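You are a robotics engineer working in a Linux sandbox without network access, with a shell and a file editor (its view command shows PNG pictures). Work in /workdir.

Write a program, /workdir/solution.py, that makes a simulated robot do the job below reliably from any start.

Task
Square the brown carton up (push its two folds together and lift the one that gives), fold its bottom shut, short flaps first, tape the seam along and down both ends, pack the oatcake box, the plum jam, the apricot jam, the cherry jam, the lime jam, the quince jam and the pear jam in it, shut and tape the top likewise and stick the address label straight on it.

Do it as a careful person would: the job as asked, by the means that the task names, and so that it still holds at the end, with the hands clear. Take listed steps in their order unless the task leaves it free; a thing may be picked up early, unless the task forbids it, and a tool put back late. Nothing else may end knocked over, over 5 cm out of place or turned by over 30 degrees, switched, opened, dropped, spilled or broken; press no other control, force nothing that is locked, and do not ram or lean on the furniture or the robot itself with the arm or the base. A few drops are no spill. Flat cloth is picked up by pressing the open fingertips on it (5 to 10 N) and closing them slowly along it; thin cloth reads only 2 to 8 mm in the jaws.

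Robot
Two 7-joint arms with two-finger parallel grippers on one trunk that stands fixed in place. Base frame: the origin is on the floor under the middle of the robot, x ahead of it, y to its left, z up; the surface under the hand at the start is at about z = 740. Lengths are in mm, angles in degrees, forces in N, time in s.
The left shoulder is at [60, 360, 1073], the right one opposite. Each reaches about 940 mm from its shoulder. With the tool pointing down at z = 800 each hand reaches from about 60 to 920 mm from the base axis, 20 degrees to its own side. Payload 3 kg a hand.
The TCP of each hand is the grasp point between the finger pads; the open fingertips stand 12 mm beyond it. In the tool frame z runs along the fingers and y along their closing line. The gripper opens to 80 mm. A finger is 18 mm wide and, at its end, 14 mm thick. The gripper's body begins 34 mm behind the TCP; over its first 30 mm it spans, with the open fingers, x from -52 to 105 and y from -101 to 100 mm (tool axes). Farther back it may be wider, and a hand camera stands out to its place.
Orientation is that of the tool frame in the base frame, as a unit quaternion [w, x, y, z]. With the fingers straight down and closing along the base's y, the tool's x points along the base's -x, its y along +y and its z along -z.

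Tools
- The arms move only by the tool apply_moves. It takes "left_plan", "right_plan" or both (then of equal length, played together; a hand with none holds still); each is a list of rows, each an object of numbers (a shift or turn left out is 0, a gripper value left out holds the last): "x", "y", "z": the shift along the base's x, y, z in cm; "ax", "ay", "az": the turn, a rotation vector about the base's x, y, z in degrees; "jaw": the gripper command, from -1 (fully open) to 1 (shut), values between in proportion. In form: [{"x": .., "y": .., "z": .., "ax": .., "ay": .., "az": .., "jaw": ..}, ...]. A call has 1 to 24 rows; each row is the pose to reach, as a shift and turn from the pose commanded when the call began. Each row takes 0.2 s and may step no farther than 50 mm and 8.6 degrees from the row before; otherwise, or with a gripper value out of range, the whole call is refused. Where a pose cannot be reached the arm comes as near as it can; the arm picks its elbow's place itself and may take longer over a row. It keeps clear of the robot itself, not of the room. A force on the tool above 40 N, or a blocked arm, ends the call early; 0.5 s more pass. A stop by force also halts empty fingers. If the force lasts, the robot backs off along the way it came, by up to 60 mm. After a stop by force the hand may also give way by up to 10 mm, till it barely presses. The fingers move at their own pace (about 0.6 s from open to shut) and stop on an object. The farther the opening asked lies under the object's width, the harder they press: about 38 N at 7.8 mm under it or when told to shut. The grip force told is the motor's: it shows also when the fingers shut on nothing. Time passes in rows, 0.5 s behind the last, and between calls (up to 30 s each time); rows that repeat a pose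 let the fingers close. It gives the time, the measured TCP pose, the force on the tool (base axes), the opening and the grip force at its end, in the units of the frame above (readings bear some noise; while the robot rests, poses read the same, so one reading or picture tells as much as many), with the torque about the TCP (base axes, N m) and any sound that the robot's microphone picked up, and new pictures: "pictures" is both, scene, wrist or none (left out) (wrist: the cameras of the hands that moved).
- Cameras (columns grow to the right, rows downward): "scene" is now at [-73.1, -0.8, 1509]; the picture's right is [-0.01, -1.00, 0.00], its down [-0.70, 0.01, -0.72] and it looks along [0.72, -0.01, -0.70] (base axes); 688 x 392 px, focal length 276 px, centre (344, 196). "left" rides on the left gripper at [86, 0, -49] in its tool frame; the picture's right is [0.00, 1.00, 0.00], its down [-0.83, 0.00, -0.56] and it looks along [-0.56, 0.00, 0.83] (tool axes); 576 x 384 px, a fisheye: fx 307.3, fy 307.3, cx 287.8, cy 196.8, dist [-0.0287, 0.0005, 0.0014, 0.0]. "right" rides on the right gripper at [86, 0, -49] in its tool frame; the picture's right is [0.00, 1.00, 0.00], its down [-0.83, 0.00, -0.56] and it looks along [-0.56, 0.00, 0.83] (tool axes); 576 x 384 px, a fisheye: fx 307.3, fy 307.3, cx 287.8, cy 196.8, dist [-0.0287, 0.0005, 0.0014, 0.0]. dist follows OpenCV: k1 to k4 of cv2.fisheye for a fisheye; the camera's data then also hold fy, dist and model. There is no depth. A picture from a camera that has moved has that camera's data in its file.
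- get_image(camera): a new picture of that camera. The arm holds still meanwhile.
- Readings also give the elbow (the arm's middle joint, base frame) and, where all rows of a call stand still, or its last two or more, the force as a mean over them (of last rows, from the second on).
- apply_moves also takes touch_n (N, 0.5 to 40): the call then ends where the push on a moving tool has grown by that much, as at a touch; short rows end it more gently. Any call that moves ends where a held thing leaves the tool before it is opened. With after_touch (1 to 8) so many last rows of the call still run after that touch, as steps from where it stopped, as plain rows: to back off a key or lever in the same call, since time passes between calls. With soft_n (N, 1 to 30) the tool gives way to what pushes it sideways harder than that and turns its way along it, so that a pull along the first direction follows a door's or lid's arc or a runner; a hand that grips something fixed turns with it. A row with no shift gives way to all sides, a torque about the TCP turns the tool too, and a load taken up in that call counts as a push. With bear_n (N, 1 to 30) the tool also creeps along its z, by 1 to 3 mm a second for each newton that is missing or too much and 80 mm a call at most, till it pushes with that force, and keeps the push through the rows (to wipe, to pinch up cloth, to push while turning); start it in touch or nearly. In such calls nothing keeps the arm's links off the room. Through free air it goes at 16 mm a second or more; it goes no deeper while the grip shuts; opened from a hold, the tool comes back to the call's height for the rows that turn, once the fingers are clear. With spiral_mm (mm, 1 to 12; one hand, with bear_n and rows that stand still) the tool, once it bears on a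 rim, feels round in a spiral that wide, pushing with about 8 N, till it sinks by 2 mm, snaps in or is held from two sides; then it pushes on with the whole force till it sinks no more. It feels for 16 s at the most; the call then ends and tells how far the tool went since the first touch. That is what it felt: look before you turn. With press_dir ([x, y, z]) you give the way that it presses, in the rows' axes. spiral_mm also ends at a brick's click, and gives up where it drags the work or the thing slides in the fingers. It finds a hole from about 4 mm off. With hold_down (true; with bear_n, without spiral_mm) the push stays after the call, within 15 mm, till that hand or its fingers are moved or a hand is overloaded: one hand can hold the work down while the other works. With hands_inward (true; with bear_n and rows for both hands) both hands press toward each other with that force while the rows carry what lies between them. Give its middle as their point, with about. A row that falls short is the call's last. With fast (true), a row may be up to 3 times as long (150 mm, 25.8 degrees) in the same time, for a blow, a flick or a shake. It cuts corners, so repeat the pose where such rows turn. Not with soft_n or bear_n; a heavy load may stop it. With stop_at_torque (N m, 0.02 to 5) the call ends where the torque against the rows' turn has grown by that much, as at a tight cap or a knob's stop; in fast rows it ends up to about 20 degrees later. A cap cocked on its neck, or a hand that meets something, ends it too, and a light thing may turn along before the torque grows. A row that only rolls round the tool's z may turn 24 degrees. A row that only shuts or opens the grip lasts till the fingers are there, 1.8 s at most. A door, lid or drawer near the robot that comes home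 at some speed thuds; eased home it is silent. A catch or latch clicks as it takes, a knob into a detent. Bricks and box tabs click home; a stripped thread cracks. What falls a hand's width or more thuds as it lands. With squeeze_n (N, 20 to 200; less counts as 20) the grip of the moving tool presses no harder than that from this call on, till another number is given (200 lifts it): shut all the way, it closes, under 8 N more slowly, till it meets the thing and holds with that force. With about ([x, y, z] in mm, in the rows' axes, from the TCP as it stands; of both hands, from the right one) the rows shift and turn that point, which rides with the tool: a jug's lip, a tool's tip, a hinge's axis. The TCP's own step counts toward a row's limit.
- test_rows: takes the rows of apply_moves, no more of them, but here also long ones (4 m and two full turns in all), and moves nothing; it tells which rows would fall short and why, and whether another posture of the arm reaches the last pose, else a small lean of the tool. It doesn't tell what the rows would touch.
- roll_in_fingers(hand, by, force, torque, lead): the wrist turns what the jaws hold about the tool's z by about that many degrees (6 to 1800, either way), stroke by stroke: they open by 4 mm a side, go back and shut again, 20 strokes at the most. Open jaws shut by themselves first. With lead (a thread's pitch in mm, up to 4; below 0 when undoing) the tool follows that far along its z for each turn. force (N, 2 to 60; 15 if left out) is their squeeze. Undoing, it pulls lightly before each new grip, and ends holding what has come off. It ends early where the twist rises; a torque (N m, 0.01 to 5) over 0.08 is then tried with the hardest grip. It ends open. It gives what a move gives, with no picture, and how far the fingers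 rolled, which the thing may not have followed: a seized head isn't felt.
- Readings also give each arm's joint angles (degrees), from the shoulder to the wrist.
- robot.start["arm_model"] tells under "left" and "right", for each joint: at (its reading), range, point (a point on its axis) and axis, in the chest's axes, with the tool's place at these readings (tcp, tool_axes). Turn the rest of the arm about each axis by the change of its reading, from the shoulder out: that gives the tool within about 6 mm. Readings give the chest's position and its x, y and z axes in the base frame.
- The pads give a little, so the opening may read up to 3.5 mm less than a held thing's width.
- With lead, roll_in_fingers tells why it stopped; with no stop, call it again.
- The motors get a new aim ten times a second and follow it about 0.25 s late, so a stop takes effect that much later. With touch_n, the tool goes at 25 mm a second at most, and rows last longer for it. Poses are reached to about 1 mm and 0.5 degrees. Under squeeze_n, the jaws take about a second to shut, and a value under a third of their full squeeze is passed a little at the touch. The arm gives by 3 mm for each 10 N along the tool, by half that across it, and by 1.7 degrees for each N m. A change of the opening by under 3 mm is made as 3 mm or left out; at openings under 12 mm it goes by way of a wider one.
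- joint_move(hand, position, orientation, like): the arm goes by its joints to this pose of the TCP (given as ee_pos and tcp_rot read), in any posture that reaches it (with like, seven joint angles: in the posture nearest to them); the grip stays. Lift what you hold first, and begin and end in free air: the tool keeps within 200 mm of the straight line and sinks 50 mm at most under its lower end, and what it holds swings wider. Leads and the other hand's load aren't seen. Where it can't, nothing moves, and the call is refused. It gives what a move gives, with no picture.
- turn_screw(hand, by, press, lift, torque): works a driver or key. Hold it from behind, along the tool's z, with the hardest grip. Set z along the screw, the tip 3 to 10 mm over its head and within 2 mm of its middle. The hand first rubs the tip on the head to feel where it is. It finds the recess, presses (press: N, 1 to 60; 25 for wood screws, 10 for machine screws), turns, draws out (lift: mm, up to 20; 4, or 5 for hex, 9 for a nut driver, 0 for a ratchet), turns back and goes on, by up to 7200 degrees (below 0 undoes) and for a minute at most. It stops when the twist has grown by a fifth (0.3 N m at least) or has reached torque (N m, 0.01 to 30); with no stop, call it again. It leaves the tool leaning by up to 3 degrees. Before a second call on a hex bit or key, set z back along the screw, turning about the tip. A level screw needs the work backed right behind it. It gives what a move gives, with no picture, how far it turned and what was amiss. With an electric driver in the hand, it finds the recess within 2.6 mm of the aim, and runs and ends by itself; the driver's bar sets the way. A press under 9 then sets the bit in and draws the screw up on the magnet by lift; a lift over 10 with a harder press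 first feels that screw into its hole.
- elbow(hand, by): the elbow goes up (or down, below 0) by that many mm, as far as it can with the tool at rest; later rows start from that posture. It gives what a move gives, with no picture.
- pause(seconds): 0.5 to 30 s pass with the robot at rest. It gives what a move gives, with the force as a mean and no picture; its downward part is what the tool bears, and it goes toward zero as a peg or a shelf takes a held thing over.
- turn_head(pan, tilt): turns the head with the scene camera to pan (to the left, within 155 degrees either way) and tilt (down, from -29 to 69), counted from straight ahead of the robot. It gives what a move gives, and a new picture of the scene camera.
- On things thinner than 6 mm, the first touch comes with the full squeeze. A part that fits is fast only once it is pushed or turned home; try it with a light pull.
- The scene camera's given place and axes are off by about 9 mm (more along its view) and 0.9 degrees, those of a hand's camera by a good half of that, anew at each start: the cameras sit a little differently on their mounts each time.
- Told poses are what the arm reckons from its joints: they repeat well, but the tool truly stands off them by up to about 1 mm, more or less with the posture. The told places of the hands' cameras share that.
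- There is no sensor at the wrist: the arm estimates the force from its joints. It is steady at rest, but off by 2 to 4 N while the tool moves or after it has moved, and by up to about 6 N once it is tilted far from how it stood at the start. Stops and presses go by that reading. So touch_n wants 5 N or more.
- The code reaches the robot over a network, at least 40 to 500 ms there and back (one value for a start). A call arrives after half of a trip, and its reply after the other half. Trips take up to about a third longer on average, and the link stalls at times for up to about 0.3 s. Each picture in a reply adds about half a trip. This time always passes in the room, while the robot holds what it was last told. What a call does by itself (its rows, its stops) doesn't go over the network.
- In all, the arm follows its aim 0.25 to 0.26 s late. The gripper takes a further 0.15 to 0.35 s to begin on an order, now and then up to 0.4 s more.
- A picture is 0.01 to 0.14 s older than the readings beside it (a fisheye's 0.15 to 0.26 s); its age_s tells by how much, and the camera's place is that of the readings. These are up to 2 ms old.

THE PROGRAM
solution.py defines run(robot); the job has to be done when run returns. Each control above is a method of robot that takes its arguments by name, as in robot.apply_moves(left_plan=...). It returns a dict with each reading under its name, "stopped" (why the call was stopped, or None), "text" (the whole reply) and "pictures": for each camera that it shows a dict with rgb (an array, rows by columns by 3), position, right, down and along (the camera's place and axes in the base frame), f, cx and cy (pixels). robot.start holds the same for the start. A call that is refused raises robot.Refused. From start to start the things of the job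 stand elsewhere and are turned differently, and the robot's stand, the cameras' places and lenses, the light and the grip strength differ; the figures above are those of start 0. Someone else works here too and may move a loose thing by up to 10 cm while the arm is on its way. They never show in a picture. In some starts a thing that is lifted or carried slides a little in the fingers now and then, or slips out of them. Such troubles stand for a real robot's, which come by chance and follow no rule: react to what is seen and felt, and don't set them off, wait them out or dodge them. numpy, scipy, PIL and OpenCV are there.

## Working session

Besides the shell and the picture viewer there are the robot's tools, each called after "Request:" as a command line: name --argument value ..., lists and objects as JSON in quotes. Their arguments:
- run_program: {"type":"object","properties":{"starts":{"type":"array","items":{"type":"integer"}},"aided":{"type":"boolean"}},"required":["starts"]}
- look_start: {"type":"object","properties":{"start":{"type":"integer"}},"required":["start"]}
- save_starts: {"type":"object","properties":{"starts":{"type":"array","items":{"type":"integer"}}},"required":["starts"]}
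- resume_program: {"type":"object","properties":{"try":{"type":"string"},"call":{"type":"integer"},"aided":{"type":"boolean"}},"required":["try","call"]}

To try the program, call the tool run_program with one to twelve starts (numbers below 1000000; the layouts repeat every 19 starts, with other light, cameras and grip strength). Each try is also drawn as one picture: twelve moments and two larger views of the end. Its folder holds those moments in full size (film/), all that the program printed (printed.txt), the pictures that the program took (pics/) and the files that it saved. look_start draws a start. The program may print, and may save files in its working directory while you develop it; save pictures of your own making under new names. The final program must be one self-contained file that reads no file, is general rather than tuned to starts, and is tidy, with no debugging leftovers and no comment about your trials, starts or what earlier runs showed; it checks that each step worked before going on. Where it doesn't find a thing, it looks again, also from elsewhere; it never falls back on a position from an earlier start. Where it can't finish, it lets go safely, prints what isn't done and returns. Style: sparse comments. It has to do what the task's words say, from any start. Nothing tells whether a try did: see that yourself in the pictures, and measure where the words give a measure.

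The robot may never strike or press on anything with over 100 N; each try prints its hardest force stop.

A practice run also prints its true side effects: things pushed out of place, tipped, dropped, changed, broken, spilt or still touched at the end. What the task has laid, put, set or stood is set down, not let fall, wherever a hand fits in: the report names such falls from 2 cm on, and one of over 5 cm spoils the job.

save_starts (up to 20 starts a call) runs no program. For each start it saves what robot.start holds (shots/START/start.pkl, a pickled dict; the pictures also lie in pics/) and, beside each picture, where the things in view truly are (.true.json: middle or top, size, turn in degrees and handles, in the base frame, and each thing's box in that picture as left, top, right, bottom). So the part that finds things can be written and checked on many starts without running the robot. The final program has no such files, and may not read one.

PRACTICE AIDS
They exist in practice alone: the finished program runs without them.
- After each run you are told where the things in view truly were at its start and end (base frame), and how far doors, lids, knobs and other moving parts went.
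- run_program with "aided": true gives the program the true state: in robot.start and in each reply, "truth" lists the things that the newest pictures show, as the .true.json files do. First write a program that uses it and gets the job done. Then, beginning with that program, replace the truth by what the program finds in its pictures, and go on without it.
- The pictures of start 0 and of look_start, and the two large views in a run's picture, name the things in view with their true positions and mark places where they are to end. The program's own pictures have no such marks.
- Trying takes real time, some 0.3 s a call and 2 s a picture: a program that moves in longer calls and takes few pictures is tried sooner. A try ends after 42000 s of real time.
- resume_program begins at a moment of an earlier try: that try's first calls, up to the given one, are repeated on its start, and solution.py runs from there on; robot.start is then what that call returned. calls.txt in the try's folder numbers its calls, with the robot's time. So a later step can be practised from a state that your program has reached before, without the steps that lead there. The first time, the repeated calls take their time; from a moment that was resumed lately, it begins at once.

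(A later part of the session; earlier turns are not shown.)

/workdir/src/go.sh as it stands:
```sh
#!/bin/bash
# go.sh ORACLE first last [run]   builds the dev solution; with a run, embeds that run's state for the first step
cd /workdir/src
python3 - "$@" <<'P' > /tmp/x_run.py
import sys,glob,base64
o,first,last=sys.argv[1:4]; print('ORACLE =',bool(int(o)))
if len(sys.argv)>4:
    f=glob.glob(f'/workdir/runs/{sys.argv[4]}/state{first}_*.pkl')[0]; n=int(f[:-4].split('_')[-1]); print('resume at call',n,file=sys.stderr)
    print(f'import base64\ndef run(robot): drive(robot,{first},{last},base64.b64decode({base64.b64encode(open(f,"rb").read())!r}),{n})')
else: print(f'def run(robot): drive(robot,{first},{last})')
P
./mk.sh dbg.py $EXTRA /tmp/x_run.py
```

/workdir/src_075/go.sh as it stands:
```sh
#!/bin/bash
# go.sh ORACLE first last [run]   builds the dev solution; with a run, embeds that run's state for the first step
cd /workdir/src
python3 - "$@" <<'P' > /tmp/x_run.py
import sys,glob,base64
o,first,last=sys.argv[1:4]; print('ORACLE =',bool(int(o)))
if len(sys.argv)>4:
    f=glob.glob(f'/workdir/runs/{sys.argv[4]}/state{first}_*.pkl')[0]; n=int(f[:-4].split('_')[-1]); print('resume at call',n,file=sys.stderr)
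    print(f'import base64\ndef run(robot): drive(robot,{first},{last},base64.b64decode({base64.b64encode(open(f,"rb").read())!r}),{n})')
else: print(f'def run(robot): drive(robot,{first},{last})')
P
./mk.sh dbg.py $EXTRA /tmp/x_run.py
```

```bash
cd /workdir; cat src/p6_job.py
```

```text
# ---------------------------------------------------------------- the job

SURVEY = ((20, 300, 1080, 0, 0), (130, 220, 1040, 55, 8), (100, 370, 940, 0, 8),
          (170, 340, 1080, -90, 12), (240, 330, 1020, -170, 8))
CAMERA = vec(86, 0, -49)
SHOULDERS = {h: vec(60, side * 360, 1073) for h, side in SIDES.items()}
TURN_UP = dict(low=TABLE + 88.5, high=TABLE + 135.5, rolls=(30, -60), dips=(12, 12), carry=TABLE + 172)
TURN_OVER = dict(low=TABLE + 107, high=TABLE + 82, rolls=(180, 0), dips=(-12, -3, -.1, -.1, .1, .1, 4, 13), carry=TABLE + 180)
SPREAD, HALF_SHUT, SHUT = [-58, -58, -18, -18], [87, 87, 44, 44], [90] * 4
# Jars at one end of the carton: x, y, the hand's yaw, its pitch on the jar, and the jar's tilt on the way in.
SLOTS = (56, 79, 0, -6, 16), (-56, 79, 180, -6, 16), (0, 72, 0, -12, 0)
TAPING_POSTURE = vec(61, 4, -42, 139, -156, 53, -4)
BY_NECK, BY_TAIL = 14, 28                    # the hand's pitch on the tape gun, to carry it and to drag it


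def stretch(hand, p, R):
    """How far the wrist must at least be from the shoulder; 719 is a straight arm."""
    x, y, z = (p - SHOULDERS[hand]) @ R
    return np.hypot(np.hypot(x, y) - 88, z - 210)


def footprint(frame, path):
    """The places on the table over which a hand comes lower than the goods' tops."""
    P = np.concatenate([frame.points(p + hand_points(w) @ R.T) for p, R, w in path])
    return P[P[:, 2] < JAR_TOP + 15] * (1, 1, 0) + UP * TABLE


def floor(frame, length, width):
    return np.array([frame.at(x, y, TABLE) for x in np.linspace(-length, length, 9) for y in np.linspace(-width, width, 9)])


def grasps(kind, pitches, cants=(0,)):
    """Ways to hold a thing, in its own frame."""
    if kind is GUN:
        return [(vec(-80 * (pitch == BY_TAIL), 0, TABLE + 29), Ry(-pitch) @ DOWN, 56) for pitch in pitches]
    return [(Rz(yaw) @ vec(-6 * np.sign(pitch) * (abs(pitch) > 45), 0, kind.top - 3 - np.clip(abs(pitch) - 12, 0, 30) / 6),
             Rz(yaw) @ Rx(cant) @ Ry(-pitch) @ DOWN, opening)
            for opening, pitch, cant, yaw in product((80, 64), pitches, cants, range(0, 360, 10 if kind is JAR else 180))]


def within_reach(gun):
    """Where a tape gun that lies there has to be drawn, along its handle, before it can be lifted."""
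    places = [gun.moved(-d, 0) for d in range(0, 150, 10)]
    return min(places, key=lambda place: max(703, stretch(RIGHT, *place.pose(*grasps(GUN, [BY_NECK])[0])[:2])))


class Job:
    def __init__(self, robot):
        self.robot, self.bot = robot, Pilot(robot)
        self.green, self.mounts = {}, {h: np.zeros(6) for h in SIDES}
        self.held, self.gun_home, self.views = {}, None, []

    # ---- looking

    def look(self, *hands):
        """Views from hands' cameras. Pictures lag, so the arms first come to rest."""
        self.robot.pause(seconds=.5)
        pictures = {h: self.robot.get_image(camera=h)['pictures'][h] for h in hands}
        for h, picture in pictures.items():
            if h not in self.green:
                self.green[h] = table_colour(picture)
        return [View(picture, self.green[h], self.mounts[h]) for h, picture in pictures.items()]

    def survey(self):
        bot = self.bot
        bot.table, bot.half_width = find_table([View(p, table_colour(p), np.zeros(6)) for p in self.robot.start['pictures'].values()])
        views = {h: [] for h in SIDES}
        for shift in (0, 0, 0, 0, 0), (20, -70, 50, 25, 0), (-20, 40, 30, -25, 0):
            for x, y, z, yaw, pitch in np.add(SURVEY, shift):
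                bot.travel({h: [(vec(x, s * y, z), Rz(s * yaw) @ Ry(pitch) @ DOWN, 80)] for h, s in SIDES.items()}, bot.table)
                for h, view in zip(SIDES, self.look(*SIDES)):
                    views[h].append(view)
            if self.take_stock(views):
                return self.settle()
        raise Trouble('not all things are in sight')

    def take_stock(self, views):
        """Finds the things of the job in both hands' views. Tells whether all are there."""
        bot, every = self.bot, views[LEFT] + views[RIGHT]
        area = bot.table.moved(300, 0), 760, 1240
        self.box, self.label, self.gun, self.carton = (Thing(k, k.search(every, *area)[0][1]) for k in (BOX, LABEL, GUN, FLAT))
        bot.things = [self.box, self.label, self.gun, self.carton]

        def lids():
            found = JAR.search(every, bot.table.moved(230, 0), 500, 1200, count=12)
            return [Frame(f.x, f.y, 0) for score, f in found if score > .4 and bot.gap(f.at(0, 0, TABLE)) > 12]

        self.mounts = calibrate(views, lids()[:6])
        bot.table, bot.half_width = find_table(every)
        jars = [Thing(JAR, f) for f in (JAR.fit(every, f) for f in lids()) if f][:6]
        frames = [thing.kind.fit(every, thing.frame) for thing in bot.things]
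        if len(jars) < 6 or None in frames:
            return False
        for thing, frame in zip(bot.things, frames):
            thing.frame = frame
        self.goods = [self.box] + name_jams(every, jars)
        bot.things += jars
        return True

    def settle(self):
        x = self.bot.table.x + 92
        y = -3 - .6 * (x - 620)
        spare = np.clip(y - self.bot.table.y + self.bot.half_width - 475, 0, 25)
        self.work = Frame(x, y - spare, -6 - spare / 6)
        self.slide = self.best_slide()

    def refind(self, thing, views, size=260):
        """Finds a thing at or near its last place. Tells whether it was found."""
        places = [f for score, f in thing.kind.search(views, thing.frame, size + 160, size + 160, count=4)
                  if score > .4 and f.distance(thing.frame) < size / 2 and self.bot.gap(f.at(0, 0, thing.kind.top - 15), thing) > 5]
        for place in [thing.frame] * (thing.kind is GUN) + places:
            frame = thing.kind.fit(views, place)
            if frame:
                thing.frame = frame
                return True
        return False

    def look_for(self, hand, thing):
        for z, back, yaw in ((960, 50, 0), (1040, 110, 30), (1040, 110, -30)):
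            self.bot.travel({hand: [(vec(min(thing.frame.x - back, 760), np.clip(thing.frame.y, -380, 440), z), Rz(yaw) @ DOWN, 80)]})
            if self.refind(thing, self.look(hand), 400):
                return
        raise Trouble(f'the {thing.name} is not to be found')

    def inspect(self, shape, angles):
        """Looks at the carton from its ends and finds its place and the angles of its shape."""
        for higher in 0, 90, 150:
            z = max(shape(angles)[..., 2].max() + 110, TABLE + 290) + higher
            posts = {h: self.carton.frame.pose((0, side * 250, z), crosswise(side, 14)) for h, side in SIDES.items()}
            self.bot.travel({h: [(np.clip(p, (0, -330, 0), (760, 400, 2000)), R, 80)] for h, (p, R) in posts.items()})
            self.views = self.look(*SIDES)
            frame, found, match = self.fit_carton(shape, angles, range(0, 139, 6) if shape is lying else range(-72, 91, 6))
            if match > .45:
                self.carton.frame, self.carton.blocks = frame, bounds(shape(found))
                return found
        raise Trouble('the carton is not as it should be')

    def fit_carton(self, shape, angles, choices=()):
        return fit_carton(self.views, self.carton.frame, shape, angles, choices)

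    # ---- picking and placing

    def choose(self, hand, options, thing):
        """The best of some (frame, grasp) pairs for a hand, or None."""
        bot, ranked = self.bot, []
        for rank, (frame, grasp) in enumerate(options):
            p, R, opening = frame.pose(*grasp)
            room = min(bot.room_along(hand, [(p + UP * z, R) for z in (0, 20, 50, 100)], opening=opening, skip=thing),
                       (p + BODY @ R.T)[:, 2].min() - TABLE - 10)
            twist = abs(lean_and_yaw(hand, R) - lean_and_yaw(hand, bot.aim[hand][1]))[2]
            if room > 2 and stretch(hand, p, R) < 716:
                ranked.append((min(room, 20) - max(0, stretch(hand, p, R) - 670) / 3 - twist / 25
                               - norm(lean_and_yaw(hand, R)[:2]) / 3 + opening / 4, rank))
        for _, rank in sorted(ranked, reverse=True)[:16]:
            frame, grasp = options[rank]
            if bot.plan(hand, [frame.pose(*offset(grasp, 0, 0, z)) for z in (45, 0, 45)]).margin > 5:
                return options[rank]
        return None

    def pick(self, hand, thing, pitches, cants=(0,), lift=88):
        bot = self.bot
        width, squeeze = {JAR: (49, 20), BOX: (39, 20), GUN: (22, 200)}[thing.kind]
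        for _ in range(6):
            choice = self.choose(hand, [(thing.frame, g) for g in grasps(thing.kind, pitches, cants)], thing)
            if choice is None:
                return False
            planned, grasp = choice
            bot.travel({hand: [offset(grasp, 0, 0, z) for z in (45, 0, 45)]}, planned)
            bot.glide({hand: planned.pose(*offset(grasp[:2], 0, 0, max(45, 94 - grasp[1][2] @ CAMERA)))})
            if not self.refind(thing, self.look(hand)):
                self.look_for(hand, thing)
                continue
            if thing.kind is not GUN:
                thing.frame = thing.frame.moved(0, 0, wrap(planned.yaw - thing.frame.yaw) if thing.kind is JAR
                                                else 180 * round(wrap(planned.yaw - thing.frame.yaw) / 180))
            if thing.frame.distance(planned) > 10 or abs(wrap(thing.frame.yaw - planned.yaw)) > 8:
                continue
            bot.play({hand: [offset(grasp, 0, 0, 30)]}, thing.frame)
            if not bot.feel(hand, thing.frame.at(*grasp[0]), 9) and abs(bot.grip(hand, 0, squeeze_n=squeeze) - width) < 6:
                bot.things.remove(thing)
                closing = grasp[1][:, 1]
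                grasp = grasp[0], turn(np.degrees(np.cross(closing, unit(closing * (1, 1, 0))))) @ grasp[1], grasp[2]
                self.held[hand] = thing, grasp
                bot.load[hand] = (thing.corners() - grasp[0]) @ grasp[1]
                bot.shift({hand: UP * lift}, step=16)
                return True
            bot.grip(hand, grasp[2])
            bot.shift({hand: UP * 45}, step=20)
        raise Trouble(f'the {thing.name} cannot be picked up')

    def put(self, hand, frame, pose, way, play, clear, blind):
        """Lowers what a hand holds by some offsets from a pose till it stands, and lets go. Tells if there was room."""
        bot = self.bot
        over = offset(pose[:2], *way[0][:2], clear)
        bot.travel({hand: [over, pose[:2], over]}, frame)
        if blind:
            bot.play({hand: [offset(over, 0, 0, -blind)]}, frame, step=12, rest=1)
        bot.feel(hand, frame.points(pose[0] + way), 7)
        if bot.pose(hand)[0][2] > pose[0][2] + 18:
            bot.play({hand: [over]}, frame, step=20)
            return False
        self.let_go(hand, play, clear)
        return True

    def let_go(self, hand, play, clear):
        bot = self.bot
        bot.grip(hand, min(80, bot.width(hand) + play))
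        del self.held[hand]
        bot.load[hand] = np.zeros((0, 3))
        bot.shift({hand: UP * 30}, step=12)
        bot.shift({hand: UP * (clear - 25)})

    def put_on_table(self, hand, *zones):
        """Stands what a hand holds outside the first zone that leaves a place, else where it came from.
        Tells if it has moved."""
        thing, grasp = self.held[hand]
        for zone in *zones, None:
            places = [thing.frame] if zone is None else self.free_places(hand, thing, zone)
            while choice := self.choose(hand, [(f, (*grasp[:2], self.bot.width(hand) + 18)) for f in places], thing):
                if self.put(hand, choice[0], grasp, [-3 * UP], 14, 88, 0):
                    thing.frame = choice[0]
                    self.bot.things.append(thing)
                    return zone is not None
                places = [f for f in places if f.distance(choice[0]) > 70]
        raise Trouble(f'no place for the {thing.name}')

    def handle(self, hand, errand):
        """Does an errand with a thing in the hand, and begins anew when that slips out."""
        for _ in range(4):
            try:
                return errand()
            except Slipped:
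                require(hand in self.held, 'a hand lost its hold')
                thing, _ = self.held.pop(hand)
                self.bot.load[hand] = np.zeros((0, 3))
                self.bot.grip(hand, 80)
                thing.frame = Frame(*self.bot.pose(hand)[0][:2], thing.frame.yaw)
                self.bot.things.append(thing)
                self.look_for(hand, thing)
        raise Trouble('things keep slipping out of the fingers')

    def look_over(self):
        """Makes sure of where the loose things are now."""
        self.bot.travel({h: [(vec(40, s * 310, 1050), DOWN, 80)] for h, s in SIDES.items()}, self.bot.table)
        views = dict(zip(SIDES, self.look(*SIDES)))
        for thing in self.bot.things:
            seen, known = [views[self.hand_for(thing)]], thing.frame
            if thing is not self.carton and not thing.kind.fit(seen, known):
                if self.refind(thing, seen) and thing.frame.distance(known) < 15:
                    thing.frame = known

    def hand_for(self, thing):
        return LEFT if thing.frame.y > self.work.y else RIGHT

    def squaring_paths(self, slide):
        """Both hands' waypoints for opening the flat carton and for standing it up."""
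        flat = self.carton.frame
        return {h: [flat.pose(*w) for w in sum(opening_legs(side, 0, slide), [])]
                + sum(tumbling_legs(side, flat.moved(*slide).moved(0, -47), self.work, **TURN_UP), [])
                for h, side in SIDES.items()}

    def best_slide(self):
        """How the carton should slide while it is opened, so that the hands reach it and keep off the tools."""
        def cost(slide):
            paths = self.squaring_paths(slide)
            P = footprint(BASE, paths[LEFT] + paths[RIGHT])
            from_edge = self.bot.table.local(self.carton.frame.moved(*slide).at(0, -47, 0))[0]
            wrists = self.bot.table.local(np.array([p - 295 * R[:, 2] for p, R, _ in paths[LEFT] + paths[RIGHT]]))
            return (max([695] + [stretch(h, *w[:2]) for h in SIDES for w in paths[h]]) + norm(slide) / 100
                    + max(0, abs(wrists[:, 1]).max() + 15 - self.bot.half_width)
                    + max(0, 20 - min(thing.gap(P).min() for thing in (self.gun, self.label))) + max(0, 115 - from_edge))

        if cost((0, 0, 0)) < 698:
            return 0, 0, 0
        return min(product((0, -35, -70), (30, 0, -30, -60, -90, -120), vec(0, -.5, -1) * self.carton.frame.yaw), key=cost)

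    def squaring_zone(self):
        P = [footprint(BASE, path) for path in self.squaring_paths(self.slide).values()]
        return np.concatenate(P + [floor(self.carton.frame, 136, 215), floor(self.work, 95, 130),
                                   floor(self.carton.frame.moved(*self.slide).moved(0, -47), 136, 130)])

    def tumbling_zone(self, start, how):
        P = [footprint(BASE, sum(tumbling_legs(side, start, self.work, **how), [])) for side in SIDES.values()]
< truncated lines 284-374 >
... if reach > 780 or (frame.y > self.work.y) != (hand == LEFT):
                        continue
                    spare = Thing(thing.kind, frame).gap(keep_free).min()
                    if spare > 22:
                        room = min(bot.gap(frame.points(foot)).min(), bot.table.local(frame.points(foot))[:, 0].min() + 10)
                        if room > 10:
                            places.append((min(room, 40) + min(spare, 40) / 2 - max(0, reach - 750) / 2
                                           - frame.distance(thing.frame) / 25, frame))
        apart = []
        for _, f in sorted(places, key=lambda place: -place[0]):
            if len(apart) < 9 and all(f.distance(g) > 30 for g in apart):
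                apart.append(f)
        return [f.moved(0, 0, yaw) for f in apart for yaw in range(0, 360, 30 if thing.kind is JAR else 180)]

    # ---- the steps

    def begin(self, legs, *args, hands=SIDES, like=None, frame=None):
        """Travels to where a manoeuvre on the carton starts; gives its legs, ready to play."""
        legs = {h: legs(SIDES[h], *args) for h in hands}
        self.bot.travel({h: sum(legs[h], []) for h in hands}, frame or self.carton.frame, like)
        return [dict(zip(hands, leg)) for leg in zip(*legs.values())]

    def back_out(self):
        for shift in (0, 10, 25), (0, 20, 15), (0, 0, 100):
            with suppress(Stopped):
                self.bot.shift({h: vec(*shift) * (1, side, 1) for h, side in SIDES.items()}, self.carton.frame, step=12)

    def perform(self, legs, *args, steps):
        """Plays a manoeuvre of both hands, and backs out of it if they are stopped."""
        try:
            for leg, step in zip(self.begin(legs, *args), steps):
                self.bot.play(leg, self.carton.frame, step=step, degrees=8, rest=2)
        except Stopped:
            self.back_out()

    def square(self):
        angle = 0
        for _ in range(4):
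            try:
                self.open_out(angle)
            except Stopped:
                self.back_out()
            angle = self.inspect(lying, [85])[0]
            if abs(angle - 90) < 14:
                return
            angle = 0 if angle < 6 else min(angle, 80)
            self.make_room(footprint(self.carton.frame, sum(opening_legs(1, angle, (0, 0, 0)) + opening_legs(-1, angle, (0, 0, 0)), [])))
        raise Trouble('the carton does not stay square')

    def open_out(self, angle):
        """Opens the carton well past square, since its creases spring back."""
        bot = self.bot
        for last_try in False, False, True:
            frame, slide = self.carton.frame, (0, 0, 0) if angle else self.slide
            down, meet, lift, let_go, *_ = self.begin(opening_legs, angle, slide)
            bot.play(down, frame, step=20)
            if angle or last_try or lies_flat_at(self.look(*SIDES), frame):
                break
            self.inspect(lying, [0])
            self.slide = self.best_slide()
            self.look_over()
            self.make_room(self.squaring_zone())
        bot.play(meet, frame, step=8)
        bot.play(lift, frame, step=5, degrees=4, rest=2)
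        self.carton.frame = frame.moved(*slide).moved(0, 25 * (1 - cos(angle)) - 47)
        sunk = bot.press({RIGHT: -UP}, lambda: bot.force(RIGHT)[2], 9, 2, 12)
        over, to_stop, back = ({RIGHT: leg} for leg in opening_legs(-1, angle, slide, sunk)[4:])
        bot.play({LEFT: let_go[LEFT]}, frame, step=25)
        bot.play(over, frame, step=6, rest=1)
        with suppress(Stopped):
            bot.play(to_stop, frame, step=5, touch_n=10)
        bot.play(back, frame, step=10)

    def tumble(self, how, shape, angles):
        """Takes the carton between both hands, turns it and sets it down at the work place."""
        bot = self.bot
        for _ in range(3):
            frame = self.carton.frame
            self.make_room(self.tumbling_zone(frame, how))
            with suppress(Stopped):
                over, near, meet, carry, release, away = self.begin(
                    lambda side: tumbling_legs(side, frame, self.work, **how), frame=BASE)
                bot.play(over, step=30)
                bot.play(near, step=10)
                bot.play(meet, step=4)
                bot.play({h: [clasp(side, frame, how['low'], how['rolls'][0], how['dips'][0])] for h, side in SIDES.items()},
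                         step=3, rest=2)
                if (bot.force(LEFT) - bot.force(RIGHT)) @ frame.R[:, 1] / 2 > 9:
                    break
            self.back_out()
            self.inspect(shape, angles)
        else:
            raise Trouble('the hands get no hold on the carton')
        bot.play(carry, step=14, degrees=6)
        self.carton.frame = self.work
        try:
            bot.play(release, step=3)
            bot.play(away)
        except Stopped:
            self.back_out()

    def shut(self, shape, rim, angles):
        """Folds the short flaps in, then the long ones over them, creasing each so that it stays."""
        for _ in range(9):
            angles = self.inspect(shape, angles)
            short, long = min(angles[:2]), min(angles[2:])
            if short > 70 and long > 35:
                return
            if short > 70 and long > 13:
                self.perform(crease_long_legs, rim, steps=(40, 8, 10, 30))
                angles = HALF_SHUT
            elif short > 35:
                self.perform(tuck_legs, rim, steps=(40, 8, 40, 8, 20))
                angles = [85, 85, 25, 25]
            else:
                self.perform(crease_short_legs, rim, short - 2, steps=(40, 12, 25))
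                angles = [50, 50, *angles[2:]]
        raise Trouble('the flaps do not stay folded')

    def tape(self, shape, rim):
        angles = HALF_SHUT
        for _ in range(2):
            if self.carton.frame.distance(self.work) > 10 or abs(self.carton.frame.yaw - self.work.yaw) > 2.5:
                self.tumble(dict(low=rim - 20, high=rim - 20, rolls=(0, 0), dips=(12, 12), carry=rim - 20), shape, angles)
                self.inspect(shape, angles)
            self.run_tape(shape, rim)
            angles = self.inspect(shape, SHUT)
            if min(angles[2:]) > 78 and tape_gaps(self.views, self.carton.frame, rim + LID) == 0:
                return
        raise Trouble('the tape does not hold the seam')

    def run_tape(self, shape, rim):
        bot, frame = self.bot, self.carton.frame

        def path(lean):
            return [GUN_HANGS] + [frame.pose(*w) for w in sum(taping_legs(-1, rim + LID, lean), [])]

        def get_ready():
            self.take_gun()
            behind, push, off = self.begin(trimming_legs, hands=[LEFT], frame=BASE)
            lean = next((lean for lean in (36, 30, 24) if bot.plan(RIGHT, path(lean), TAPING_POSTURE).margin > 10), 18)
            bot.travel({RIGHT: path(lean)}, like=TAPING_POSTURE)
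            bot.play(behind, step=25)
            bot.play(push, step=8, rest=2)
            bot.play(off, step=25)
            bot.load[RIGHT] = (self.gun.corners() - self.held[RIGHT][1][0]) @ GUN_HOLD
            legs = [{RIGHT: leg} for leg in taping_legs(-1, rim + LID, lean)]
            bot.play(legs[0], frame, step=25)
            return legs[1:4]

        down, meet, up = self.handle(RIGHT, get_ready)
        near, shut, ease, aside, back, lower, stay, rise, leave = self.begin(hold_legs, rim, hands=[LEFT])
        bot.play(near, frame)
        bot.play(shut, frame, rest=2)
        self.carton.blocks = bounds(shape(SHUT))
        bot.play(down, frame, step=25, rest=2)
        tare = bot.force(RIGHT)[2]
        bot.play(meet, frame, step=4, rest=2)
        bot.play(up, frame, step=5, degrees=3, rest=2)
        sink = bot.press({RIGHT: -UP}, lambda: bot.force(RIGHT)[2] - tare, 9, 5.6, 10)
        first, second, corner, end, cut, away = ({RIGHT: leg} for leg in taping_legs(-1, rim + LID, short=sink)[4:])
        bot.play(first, frame, step=8, rest=2)
        bot.play(ease, frame, step=4)
        bot.play(aside, frame)
        bot.play(second, frame, step=8, degrees=4, rest=2)
        bot.play(back, frame)
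        bot.play(lower, frame)
        bot.play(stay, frame, step=5, rest=2)
        bot.play(corner, frame, step=5, rest=2)
        bot.play(end, frame, step=5, rest=2)
        bot.play(cut, frame, step=8, degrees=3)
        bot.play(rise, frame)
        bot.mind_elbow(LEFT, leave[LEFT], frame)
        bot.play(leave, frame)
        self.handle(RIGHT, lambda: RIGHT in self.held and bot.play(away, frame))
        self.return_gun()

    def spread(self):
        """Bends the top flaps outward, so that the hands fit in."""
        angles = [0] * 4
        for _ in range(6):
            angles = self.inspect(TOP_UP, angles)
            if max(angles[:2]) > -42:
                self.perform(spread_short_legs, steps=(25, 10, 25))
                angles = [*SPREAD[:2], *angles[2:]]
            elif max(angles[2:]) > -11:
                self.perform(spread_long_legs, steps=(25, 10, 25))
                angles = SPREAD
            else:
                return
        raise Trouble('the top flaps do not stay open')

    def pack(self):
        """The box goes in the middle, and three jars at each end."""
        slots = {side: list(SLOTS) for side in SIDES.values()}
        for thing in self.goods:
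            hand = self.hand_for(thing)
            side = SIDES[hand] if slots[SIDES[hand]] else -SIDES[hand]
            x, *slot = (28, 0, 0, 0, 0) if thing is self.box else slots[side].pop(0)
            require(any(self.handle(hand, lambda: self.stow(hand, thing, side, x + dx, *slot)) for dx in (0, -4, 4)),
                    f'the {thing.name} does not go in')

    def stow(self, hand, thing, side, x, y, yaw, pitch, tilt):
        bot, frame = self.bot, self.carton.frame
        self.fetch(hand, thing, pitch)
        if thing is self.box:
            pose, way = (vec(x, y, BOX_TOP + 1), DOWN), [-3 * UP]
        else:
            lean = Rx(side * 10) @ Rz(yaw) @ Ry(-tilt)
            foot = vec(x, side * y, TABLE + 8 + 25 * norm(lean[2, :2]))
            pose = foot + lean @ UP * (self.held[hand][1][0][2] - TABLE), lean @ Ry(-pitch) @ DOWN
            # A tilted jar is not pressed down, or its foot slides. The middle one goes in where there is most room.
            way = [UP] if tilt else [(0, -18 * side, 14), (0, 0, 14), -3 * UP]
        stowed = self.put(hand, frame, pose, way, 7, 190, 120)
        if stowed:
            bot.travel({hand: [(vec(0, SIDES[hand] * 250, TABLE + 290), DOWN, 80)]}, frame)
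        else:
            self.put_on_table(hand, floor(frame, 110, 200))
            self.inspect(TOP_UP, SPREAD)
        return stowed

    def peel_label(self):
        bot = self.bot
        near, scoop, peel, lift = peeling_legs()
        for _ in range(4):
            planned = self.label.frame = Frame(self.label.frame.x, self.label.frame.y, wrap(self.label.frame.yaw, 180, bot.table.yaw))
            bot.travel({LEFT: [(*w, 26) for w in near + scoop + lift]}, planned)
            bot.play({LEFT: near}, planned)
            if not self.refind(self.label, self.look(LEFT)):
                self.look_for(LEFT, self.label)
            elif self.label.frame.distance(planned) < 10:
                frame = self.label.frame.moved(0, 0, 180 * round((planned.yaw - self.label.frame.yaw) / 180))
                bot.play({LEFT: scoop}, frame, step=5, rest=1)
                bot.grip(LEFT, 0, squeeze_n=20)
                with suppress(Slipped):
                    bot.play({LEFT: peel}, frame, step=4)
                bot.play({LEFT: lift}, frame, step=15)
                if not LABEL.fit(self.look(LEFT), frame):
                    return
        raise Trouble('the label does not come off its stand')

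    def stick_label(self):
        bot, frame = self.bot, self.carton.frame
        self.peel_label()
        bot.load[LEFT] = np.array([(0, 0, 110)])
        near, lay, off, away = self.begin(labelling_legs, hands=[LEFT])
        bot.play(near, frame, step=15, rest=3)
        with suppress(Slipped):
            bot.play(lay, frame, step=6, rest=1)
        bot.load[LEFT] = np.zeros((0, 3))
        bot.grip(LEFT, 12)
        bot.play(off, frame, step=5)
        bot.play(away, frame, step=15)
        place = self.find_stuck_label()
        spots = [(vec(x, 0, RIM + LID + 12), Rz(90 * np.sign(place.yaw)).T @ crosswise(1, 0), 30) for x in (-38, 0, 38)]
        bot.travel({LEFT: [offset(w, 0, 0, z) for w in spots for z in (30, 0)]}, place)
        for spot in spots:
            bot.play({LEFT: [offset(spot, 0, 0, 12)]}, place)
            require(bot.feel(LEFT, place.at(*spot[0]) - 6 * UP, 7), 'the label is not pressed on')
            bot.shift({LEFT: 14 * UP}, step=10)
        require(abs(wrap(self.find_stuck_label().yaw - self.carton.frame.yaw, 90)) < 8, 'the label is not straight')

    def find_stuck_label(self):
        self.inspect(TOP_UP, SHUT)
        place = STUCK_LABEL.fit(self.views, STUCK_LABEL.search(self.views, self.carton.frame, 260, 320)[0][1])
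        require(place, 'the label is not on the carton')
        return place

    def steps(self):
        return (('looking round', self.survey),
                ('making room', lambda: self.make_room(self.squaring_zone())),
                ('squaring the carton', self.square),
                ('standing it bottom up', lambda: self.tumble(TURN_UP, lying, [85])),
                ('shutting the bottom', lambda: self.shut(BOTTOM_UP, HIGH_RIM, [0] * 4)),
                ('taping the bottom', lambda: self.tape(BOTTOM_UP, HIGH_RIM)),
                ('turning it over', lambda: self.tumble(TURN_OVER, BOTTOM_UP, SHUT)),
                ('spreading the top flaps', self.spread),
                ('packing', self.pack),
                ('shutting the top', lambda: self.shut(TOP_UP, RIM, SPREAD)),
                ('taping the top', lambda: self.tape(TOP_UP, RIM)),
                ('sticking the label on', self.stick_label),
                ('drawing the hands back', self.look_over))

    def give_up(self):
        """Sets down what the hands hold and draws them back."""
        bot = self.bot

        def set_down(hand):
            self.put_on_table(hand, *[floor(self.work, 110, 200)] * (self.held[hand][0] is not self.gun))

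        def draw_back(hand):
            bot.travel({hand: [(vec(520, SIDES[hand] * 290, 1060), DOWN)]})

        for hand, act in [*product(self.held, [set_down]), *product(SIDES, [draw_back])]:
            with suppress(Trouble, self.robot.Refused):
                act(hand)


def run(robot):
    job = Job(robot)
    names, steps = zip(*job.steps())
    for i, step in enumerate(steps):
        try:
            step()
        except (Trouble, robot.Refused) as trouble:
            print(f'Stopped: {trouble}. Not done:', ', '.join(names[i:]))
            job.give_up()
            return
    print('The carton is packed, taped and labelled.')
```

```bash
cd /workdir; sed -n 280,380p src/p6_job.py
```

```text
                                   floor(self.carton.frame.moved(*self.slide).moved(0, -47), 136, 130)])

    def tumbling_zone(self, start, how):
        P = [footprint(BASE, sum(tumbling_legs(side, start, self.work, **how), [])) for side in SIDES.values()]
        return np.concatenate(P + [floor(self.work, 95, 130)])

    def gun_zone(self):
        near, home = within_reach(self.gun.frame), self.gun_home or self.gun.frame
        drags = [footprint(place, grasps(GUN, [BY_TAIL])) for place in (near, home) if near.distance(home) > 5]
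        return np.concatenate([footprint(near, grasps(GUN, [BY_NECK])), *drags])

    def loose(self):
        return [t for t in self.goods if t in self.bot.things]

    def stand_aside(self, thing, zone):
        """Moves a thing out of a zone, if possible to where it may stay till it is packed."""
        hand = self.hand_for(thing)
        later = [self.gun_zone(), self.tumbling_zone(self.work, TURN_OVER)]
        if self.box in self.loose() and thing is not self.box:
            later += [footprint(self.box.frame, grasps(BOX, [0]))]

        def errand():
            return ((self.pick(hand, thing, (0, 15, -15, 30, -30, 42, -42, -52))
                     or self.pick(hand, thing, (0, 30, -30, 42, -42, -50), (-14, 14)))
                    and self.put_on_table(hand, np.concatenate([zone, *later]), zone))

        return self.handle(hand, errand)

    def make_room(self, zone):
        """Stands goods aside that are in a zone, or that will be hard to reach."""
        moved = False
        for _ in range(14):
            awkward = [t for t in self.loose()
                       if t.gap(zone).min() < 18 or norm((t.frame.origin - SHOULDERS[self.hand_for(t)])[:2]) > 790]
            if awkward:
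                moved = any(self.stand_aside(thing, zone) for thing in awkward)
                require(moved, f'the {awkward[0].name} is out of reach')
            elif moved:
                self.look_over()
                moved = False
            else:
                return

    def fetch(self, hand, thing, pitch):
        """Picks a thing up as it has to be held for packing; first moves it or a neighbour if need be."""
        for _ in range(4):
            if self.pick(hand, thing, (pitch,)):
                return
            ring = thing.frame.points(np.r_[disc(0, 0, TABLE, 60)[0], [UP * TABLE]])
            near = sorted(self.loose(), key=lambda t: t.frame.distance(thing.frame))
            if not any(self.stand_aside(t, ring) for t in near[:3]):
                break
        raise Trouble(f'the {thing.name} is out of reach')

    def drag_gun(self, goal):
        """Slides the tape gun by its tail to a place that depends on where it lies."""
        require(self.pick(RIGHT, self.gun, [BY_TAIL], lift=0), 'the tape gun is out of reach')
        self.gun_home = self.gun_home or self.gun.frame
        place = goal(self.gun.frame)
        self.bot.play({RIGHT: [self.held[RIGHT][1][:2]]}, place, step=10)
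        self.let_go(RIGHT, 14, 88)
        self.gun.frame = place
        self.bot.things.append(self.gun)

    def take_gun(self):
        for _ in range(3):
            self.make_room(self.gun_zone())
            if within_reach(self.gun.frame).distance(self.gun.frame):
                self.handle(RIGHT, lambda: self.drag_gun(within_reach))
            if self.pick(RIGHT, self.gun, [BY_NECK]):
                self.gun_home = self.gun_home or self.gun.frame
                return
        raise Trouble('the tape gun is out of reach')

    def return_gun(self):
        def errand():
            if RIGHT not in self.held:
                self.take_gun()
            self.gun.frame = within_reach(self.gun_home)
            self.put_on_table(RIGHT)

        self.handle(RIGHT, errand)
        if self.gun.frame.distance(self.gun_home) > 32:
            self.handle(RIGHT, lambda: self.drag_gun(lambda _: self.gun_home))

    def free_places(self, hand, thing, keep_free):
        """Some good places for a thing on one hand's side, in all its turns."""
        bot, places = self.bot, []
        foot = thing.corners()[::2]
        for x in np.arange(35, 420, 12):
            for y in np.arange(bot.half_width - 48, -100, -12):
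                for yaw in (0,) if thing.kind is JAR else (0, 45, 90, 135):
                    frame = bot.table.moved(x, SIDES[hand] * y, yaw)
                    reach = norm((frame.origin - SHOULDERS[hand])[:2])
                    if reach > 780 or (frame.y > self.work.y) != (hand == LEFT):
                        continue
                    spare = Thing(thing.kind, frame).gap(keep_free).min()
                    if spare > 22:
                        room = min(bot.gap(frame.points(foot)).min(), bot.table.local(frame.points(foot))[:, 0].min() + 10)
                        if room > 10:
                            places.append((min(room, 40) + min(spare, 40) / 2 - max(0, reach - 750) / 2
```

```bash
cd /workdir; cat src/p3_pilot.py; cat src/dbg.py; cat go.sh; ls runs | tail -12
```

```text
# ---------------------------------------------------------------- routes

BODY = np.array([(i * x, y, z) for x, half, z in ((20, 103, -35), (30, 96, -78), (24, 103, -112))
                 for i in (-1, 1) for y in np.linspace(-half, half, 7)]
                + [(x, y, z) for x, z in ((-52, -40), (45, -55), (73, -51), (101, -56), (108, -85), (-45, -160), (45, -160))
                   for y in (-24, 0, 24)] + [(-35, -72, -128), (-72, -35, -128), (-52, -52, -150)])
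AMPLE = 20
Way = namedtuple('Way', 'margin plain top entry arc postures')


def hand_points(opening):
    fingers = [(x, side * (opening / 2 + t), z) for side in (-1, 1) for x in (-9, 9)
               for t, z in ((0, 12), (14, 12), (0, -12), (20, -12), (26, -30))]
    return np.r_[BODY, fingers]


def raised(waypoint, z):
    return (vec(*waypoint[0][:2], max(z, waypoint[0][2])), *waypoint[1:])


def densify(path):
    return [path[0]] + [row[0] for row in subdivide([path], 50, 10)]


class Pilot(Bot):
    """Finds ways through free air, and postures that keep the arms off the room."""

    def __init__(self, robot):
        super().__init__(robot)
        chest = vec(*robot.start['chest position'])
        self.arms = {h: Arm(robot.start['arm_model'][h], chest) for h in SIDES}
        self.table, self.half_width = BASE, 600
        self.things = []
        self.load = {h: np.zeros((0, 3)) for h in SIDES}

    def gap(self, P, skip=None):
        """How far points are from the side walls and from all things but one."""
        return np.min([self.half_width + 15 - abs(self.table.local(P)[..., 1])]
                      + [thing.gap(P) for thing in self.things if thing is not skip], 0)

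    def room(self, hand, p, R, opening=80, skip=None):
        """How far a hand and its load stay from walls and things at these poses."""
        P = p[..., None, :] + np.r_[hand_points(opening), self.load[hand]] @ R.swapaxes(-1, -2)
        return self.gap(P, skip).min(-1)

    def room_along(self, hand, path, **options):
        return self.room(hand, np.array([w[0] for w in path]), np.array([w[1] for w in path]), **options).min()

    def margin(self, hand, q):
        P, radii = self.arms[hand].links(q)
        gap = np.minimum(self.gap(P), P[..., 2] - TABLE) - radii
        trunk = np.hypot(P[..., 0], P[..., 1]).min(1) - 190
        return np.minimum(np.minimum(gap.min(1), trunk), 3 * self.arms[hand].slack(q))

    def trace(self, hand, q, path):
        """Follows a path from many postures at once. Gives the last postures and the least margins."""
        least = np.inf
        for w in path:
            q, miss = self.arms[hand].follow(q, *w[:2])
            least = np.minimum(least, self.margin(hand, q) - 20 * np.maximum(miss - 1, 0))
        return q, least

    def postures(self, hand, p, R):
        arm = self.arms[hand]
        share = np.random.default_rng(0).uniform(.15, .85, (160, 7))
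        q, miss = arm.follow(arm.low + (arm.high - arm.low) * share, p, R, rounds=25)
        return q[(miss < .5) & (self.margin(hand, q) > 0)]

    def apart(self, hand, p, R):
        """How far a hand and its load stay from the other arm at these poses."""
        other = LEFT if hand == RIGHT else RIGHT
        balls, radii = self.arms[other].links(self.joints(other)[None])
        tcp, axes = self.pose(other)
        balls, radii = np.r_[balls[0], tcp + BODY[::3] @ axes.T], np.r_[radii, [25] * len(BODY[::3])]
        P = p[..., None, :] + np.r_[BODY[::2], self.load[hand]] @ R.swapaxes(-1, -2)
        return (np.linalg.norm(P[..., None, :] - balls, axis=-1) - radii).min((-1, -2))

    def flight(self, hand, start, goal, spare):
        """Poses from over start to over goal, as low as they pass all things with room to spare."""
        def lowest(start, goal):
            for z in min(start[0][2], goal[0][2]) + np.arange(0, 500, 20):
                poses = [raised(start, z)] + swing(hand, raised(start, z), raised(goal, z))
                P = np.array([p + np.r_[hand_points(80), self.load[hand]] @ R.T for p, R, *_ in poses])
                if min([P[..., 2].min() - JAR_TOP] + [thing.gap(P).min() for thing in self.things]) > spare:
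                    break
            return poses[:-1] + [raised(goal, z)]

        return lowest(lowest(start, start)[0], lowest(goal, goal)[0])

    def plan(self, hand, path, like=None):
        """A way to a path's start, at some height over things."""
        ways = []
        for spare in 18, 70:
            ways.append(self.way_along(hand, self.flight(hand, self.aim[hand], path[0], spare), path, like))
            if ways[-1].margin > 12:
                break
        return max(ways, key=lambda way: way.margin)

    def way_along(self, hand, flight, path, like):
        """Goes straight if the arm can do the whole path after that,
        else along an arc or by the joints into a better posture. Plain is the margin without the joints' move."""
        top, entry = flight[0], flight[-1]
        onward = densify([entry] + path)
        q, _ = self.trace(hand, self.joints(hand)[None], densify([self.aim[hand], top]))

        def judge(flight):
            there, margin = self.trace(hand, q, flight)
            after = self.trace(hand, there, onward)[1][0]
            return (min(margin[0], self.room_along(hand, flight) + 2), there,
                    after if like is None or norm(there - like) < 120 else min(after, 0))

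        during, _, after = judge(flight)
        straight = Way(min(during, after), min(during, after), top, entry, [], [])
        Q = self.postures(hand, *entry[:2]) if straight.margin < AMPLE else []
        if not len(Q):
            return straight
        between = q + (Q - q) * np.linspace(0, 1, 15)[1:, None, None]
        margins = self.trace(hand, Q, onward)[1]
        for joints, middle in zip(between[:-1], sin(np.linspace(0, 180, 15)[1:])):
            p, R, _, _ = self.arms[hand].forward(joints)
            stray = middle * abs(Q - q)[:, :3].max(1) / 4
            margins = np.min([margins, self.margin(hand, joints) - stray, self.room(hand, p, R) - 5,
                              self.apart(hand, p, R), p[:, 2] - min(top[0][2], entry[0][2]) + 75], 0)
        merit = (np.minimum(margins, 2 * AMPLE) - .25 * np.maximum(abs(Q[:, [0, 2]]) - 70, 0).sum(1)
                 - .08 * np.linalg.norm(Q - (q if like is None else like), axis=1))
        if like is not None:
            merit[np.linalg.norm(Q - like, axis=1) > 120] -= 100
        best = np.argsort(-merit)[:5]
        if margins[best[0]] < straight.margin + 3:
            return straight
        arc = densify([top] + list(zip(*self.arms[hand].forward(between[:, best[0]])[:2])))
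        during, there, after = judge(arc)
        if during < 5 or norm(there - Q[best[0]]) > 120:
            return straight._replace(margin=margins[best[0]], postures=Q[best])
        return Way(margins[best[0]], after, top, entry, arc, Q[best] if after < min(AMPLE, margins[best[0]] - 5) else [])

    def travel(self, paths, frame=BASE, like=None, detour=False):
        """Brings each hand to the start of its path, in a posture that can do the rest."""
        paths = {h: [frame.pose(*w) for w in path] for h, path in paths.items()}
        ways = {}
        for h, path in paths.items():
            way = self.plan(h, path, like)
            if way.margin < 0 or not self.change_posture(h, way):
                if not detour:
                    self.travel({h: [(vec(520, SIDES[h] * 290, 1060), DOWN)]}, detour=True)
                    way = self.plan(h, path, like)
                require(way.margin > min(0, self.margin(h, self.joints(h)[None])[0]) - 5 and self.change_posture(h, way),
                        'no safe way for the arm')
            ways[h] = way
        self.glide({h: way.top for h, way in ways.items() if not way.arc and not len(way.postures)})
        flights = {h: [(*w, *way.entry[2:]) for w in swing(h, self.aim[h], way.entry)] + paths[h][:1] for h, way in ways.items()}
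        self.play(flights, step=47, degrees=8)

    def glide(self, goals):
        if any(norm(w[0] - self.aim[h][0]) > 3 for h, w in goals.items()):
            self.play({h: [w] for h, w in goals.items()})

    def change_posture(self, hand, way):
        if way.arc or len(way.postures):
            self.play({hand: way.arc or [way.top]})
        for like in way.postures:
            with suppress(self.robot.Refused):
                self.reposture(hand, *way.entry[:2], like)
                return True
        return not len(way.postures) or way.plain > 3

    def mind_elbow(self, hand, path, frame):
        """Raises the elbow if it would swing into the room along a path."""
        if self.trace(hand, self.joints(hand)[None], densify([self.aim[hand]] + [frame.pose(*w) for w in path]))[1][0] < AMPLE:
            self.state = self.robot.elbow(hand=hand, by=80)


# ---- development only
import json, sys, time, pickle, traceback, os, copy
np.set_printoptions(precision=1,suppress=True,linewidth=220)
class Spy:
    def __init__(s,r,n=0): s.r=r; s.start=r.start; s.Refused=r.Refused; s.n=n; s.tag=''; s.truth={}; s.T={}; s.log=open('log.jsonl','w')
    def say(s,*a):
        s.log.write(json.dumps(dict(call='say',n=s.n,tag=s.tag,text=' '.join(map(str,a))))+'\n'); s.log.flush()
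    def __getattr__(s,name):
        f=getattr(s.r,name)
        def call(**k):
            try: out=f(**k)
            except s.Refused as e: s.say('REFUSED',name,e); raise
            s.n+=1
            rec={a:v for a,v in out.items() if a not in('pictures','text')}; rec.update(n=s.n,call=name,tag=s.tag)
            fr=[x for x in traceback.extract_stack()[:-1] if x.filename.endswith('solution.py')]
            rec['where']='>'.join(f'{x.name}:{x.lineno}' for x in fr if x.name not in('run','<lambda>','send','<module>','<listcomp>','drive'))
            note=' / '.join(l for l in out['text'].split('\n') if l.strip() and not l.startswith(('time_s','left_','right_','chest','head','truth','stops so far','picture')) and 'joints allow' not in l)
            rec['note']=note
            if name=='get_image':
                s.truth[k['camera']]={t['name']:t for t in out.get('truth') or []}; s.T.update(s.truth[k['camera']]); p=out['pictures'][k['camera']]
                rec['camera']=k['camera']; rec['pic']={a:v for a,v in p.items() if a!='rgb'}
                rec['file']=f"p{s.n:03d}_{k['camera']}.png"; cv2.imwrite(rec['file'],np.asarray(p['rgb'])[...,::-1]); rec['note']=''
            else: rec.pop('truth',None)
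            s.log.write(json.dumps(rec,default=lambda a:np.asarray(a).tolist())+'\n'); s.log.flush()
            return out
        return call
def oracle(T,shape,angles,old):
    C={k[13:]:v for k,v in T.items() if k.startswith('brown carton')}
    ang=[C[k]['now'] if 'back' not in k else 180-C[k]['now'] for k in ('left wall','right wall','back wall') if k in C]
    W={k:vec(*C[k]['centre']) for k in ('left wall','right wall') if k in C}
    if len(W)==2: c=(W['left wall']+W['right wall'])/2; f=Frame(*c[:2],bearing(W['left wall']-W['right wall'])-90)
    else:
        k=next(iter(W)); ax=[C[n]['axis'] for n in C if n.endswith('flap') and n.startswith(('left','right'))]
        yaw=wrap(bearing(ax[0]),180) if ax else old.yaw
        f=Frame(*W[k][:2],yaw).moved(0,-122 if k[0]=='l' else 122)
    if shape is lying: return f,ang[:1],ang[:1]
    part=' bottom flap' if shape is BOTTOM_UP else ' top flap'
    names=('left','right')+(('back','front') if shape is BOTTOM_UP else ('front','back'))
    return f,[C[n+part]['now'] if n+part in C else a for n,a in zip(names,angles)],ang[:1]
ORACLE=False
def trueframe(T,thing):
    n={'label':'address label','tape gun':'blue tape gun','flat carton':'brown carton'}.get(thing.name,thing.name)
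    if n not in T: return None
    t=T[n]
    if thing.kind is LABEL: return Frame(*t['centre'][:2],t['yaw']+90)
    if thing.kind is GUN: return Frame(*t['handles'][0][:2],t['yaw']).moved(50,0)
    if thing.kind is FLAT: return Frame(*t['centre'][:2],t['yaw']+90).moved(0,-85)
    return Frame(*t['centre'][:2],t['yaw'])
class DevJob(Job):
    def refind(s,thing,views,*a):
        old=thing.frame; ok=Job.refind(s,thing,views,*a); t=trueframe(s.robot.T,thing); f=thing.frame
        e=None if t is None else vec(*t.local(f.origin)[:2],0 if thing.kind is JAR else wrap(f.yaw-t.yaw,180))
        s.robot.say('REFIND' if not ok or f.distance(old)>5 or e is not None and abs(e).max()>2.5 else 'refind',thing.name,ok,'moved',round(f.distance(old),1),'err',e); return ok
    def fit_carton(s,shape,angles,choices=()):
        r=s.robot; T={}
        for h in SIDES: T.update(r.truth.get(h,{}))
        try: tr=oracle(T,shape,angles,s.carton.frame) if T else None
        except Exception: tr=None
        got=Job.fit_carton(s,shape,angles,choices)
        d=lambda f:(round(f.x,1),round(f.y,1),round(f.yaw,1))
        r.say('CARTON',{lying:'lying',TOP_UP:'top',BOTTOM_UP:'bottom'}[shape],2,'guess',d(s.carton.frame),[round(a) for a in angles],'got',d(got[0]),[round(a) for a in got[1]],round(float(got[2]),2),*(('true',d(tr[0]),[round(a) for a in tr[1]],tr[2]) if tr else ()))
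        return got
def freeze(job):
    K={JAR:'JAR',BOX:'BOX',LABEL:'LABEL',GUN:'GUN',FLAT:'FLAT'}
    class P(pickle.Pickler):
        def persistent_id(s,o):
            if isinstance(o,Kind): return K[o]
            if o is job.robot: return 'robot'
            if isinstance(o,type) and o.__name__ in globals() and globals()[o.__name__] is o and o.__module__!='numpy' and not o.__module__.startswith('scipy'): return o.__name__
    import io; f=io.BytesIO(); st=job.bot.state; job.bot.state=None; job.views=[]; P(f).dump(job); job.bot.state=st; return f.getvalue()
def thaw(data,robot):
    class U(pickle.Unpickler):
        def persistent_load(s,k): return robot if k=='robot' else globals()[k]
    import io; job=U(io.BytesIO(data)).load(); job.bot.state=robot.start; return job
def drive(robot,first=0,last=99,state=None,n=0):
    r=Spy(robot,n); job=DevJob(r) if state is None else thaw(state,r); t0=time.time()
    for i,(name,step) in enumerate(job.steps()):
        if not first<=i<=last: continue
        r.tag=name; r.say('STEP',i,name,'wall',round(time.time()-t0))
        if i: open(f'state{i}_{r.n}.pkl','wb').write(freeze(job))
        try: step()
        except Exception as e:
            w='>'.join(f'{x.name}:{x.lineno}' for x in traceback.extract_tb(e.__traceback__)[1:])
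            print('FAIL',i,name,r.n,w,repr(e)[:300]); r.say('FAIL',w,repr(e)); 
            for h in SIDES: r.get_image(camera=h)
            return job
        if i==0: r.say('THINGS',[(t.name[:5],round(t.frame.x),round(t.frame.y),round(t.frame.yaw)) for t in job.bot.things],'table',round(job.bot.table.x),round(job.bot.table.y),round(job.bot.table.yaw,1),job.bot.half_width)
    open(f'state{i+1 if last==99 else last+1}_{r.n}.pkl','wb').write(freeze(job))
    print('done',r.n,round(time.time()-t0)); return job
081_start6
081_start9
082_start12
082_start16
082_start20
082_start22
082_start26
082_start27
082_start30
082_start32
082_start34
082_start9cat: go.sh: No such file or directory
```

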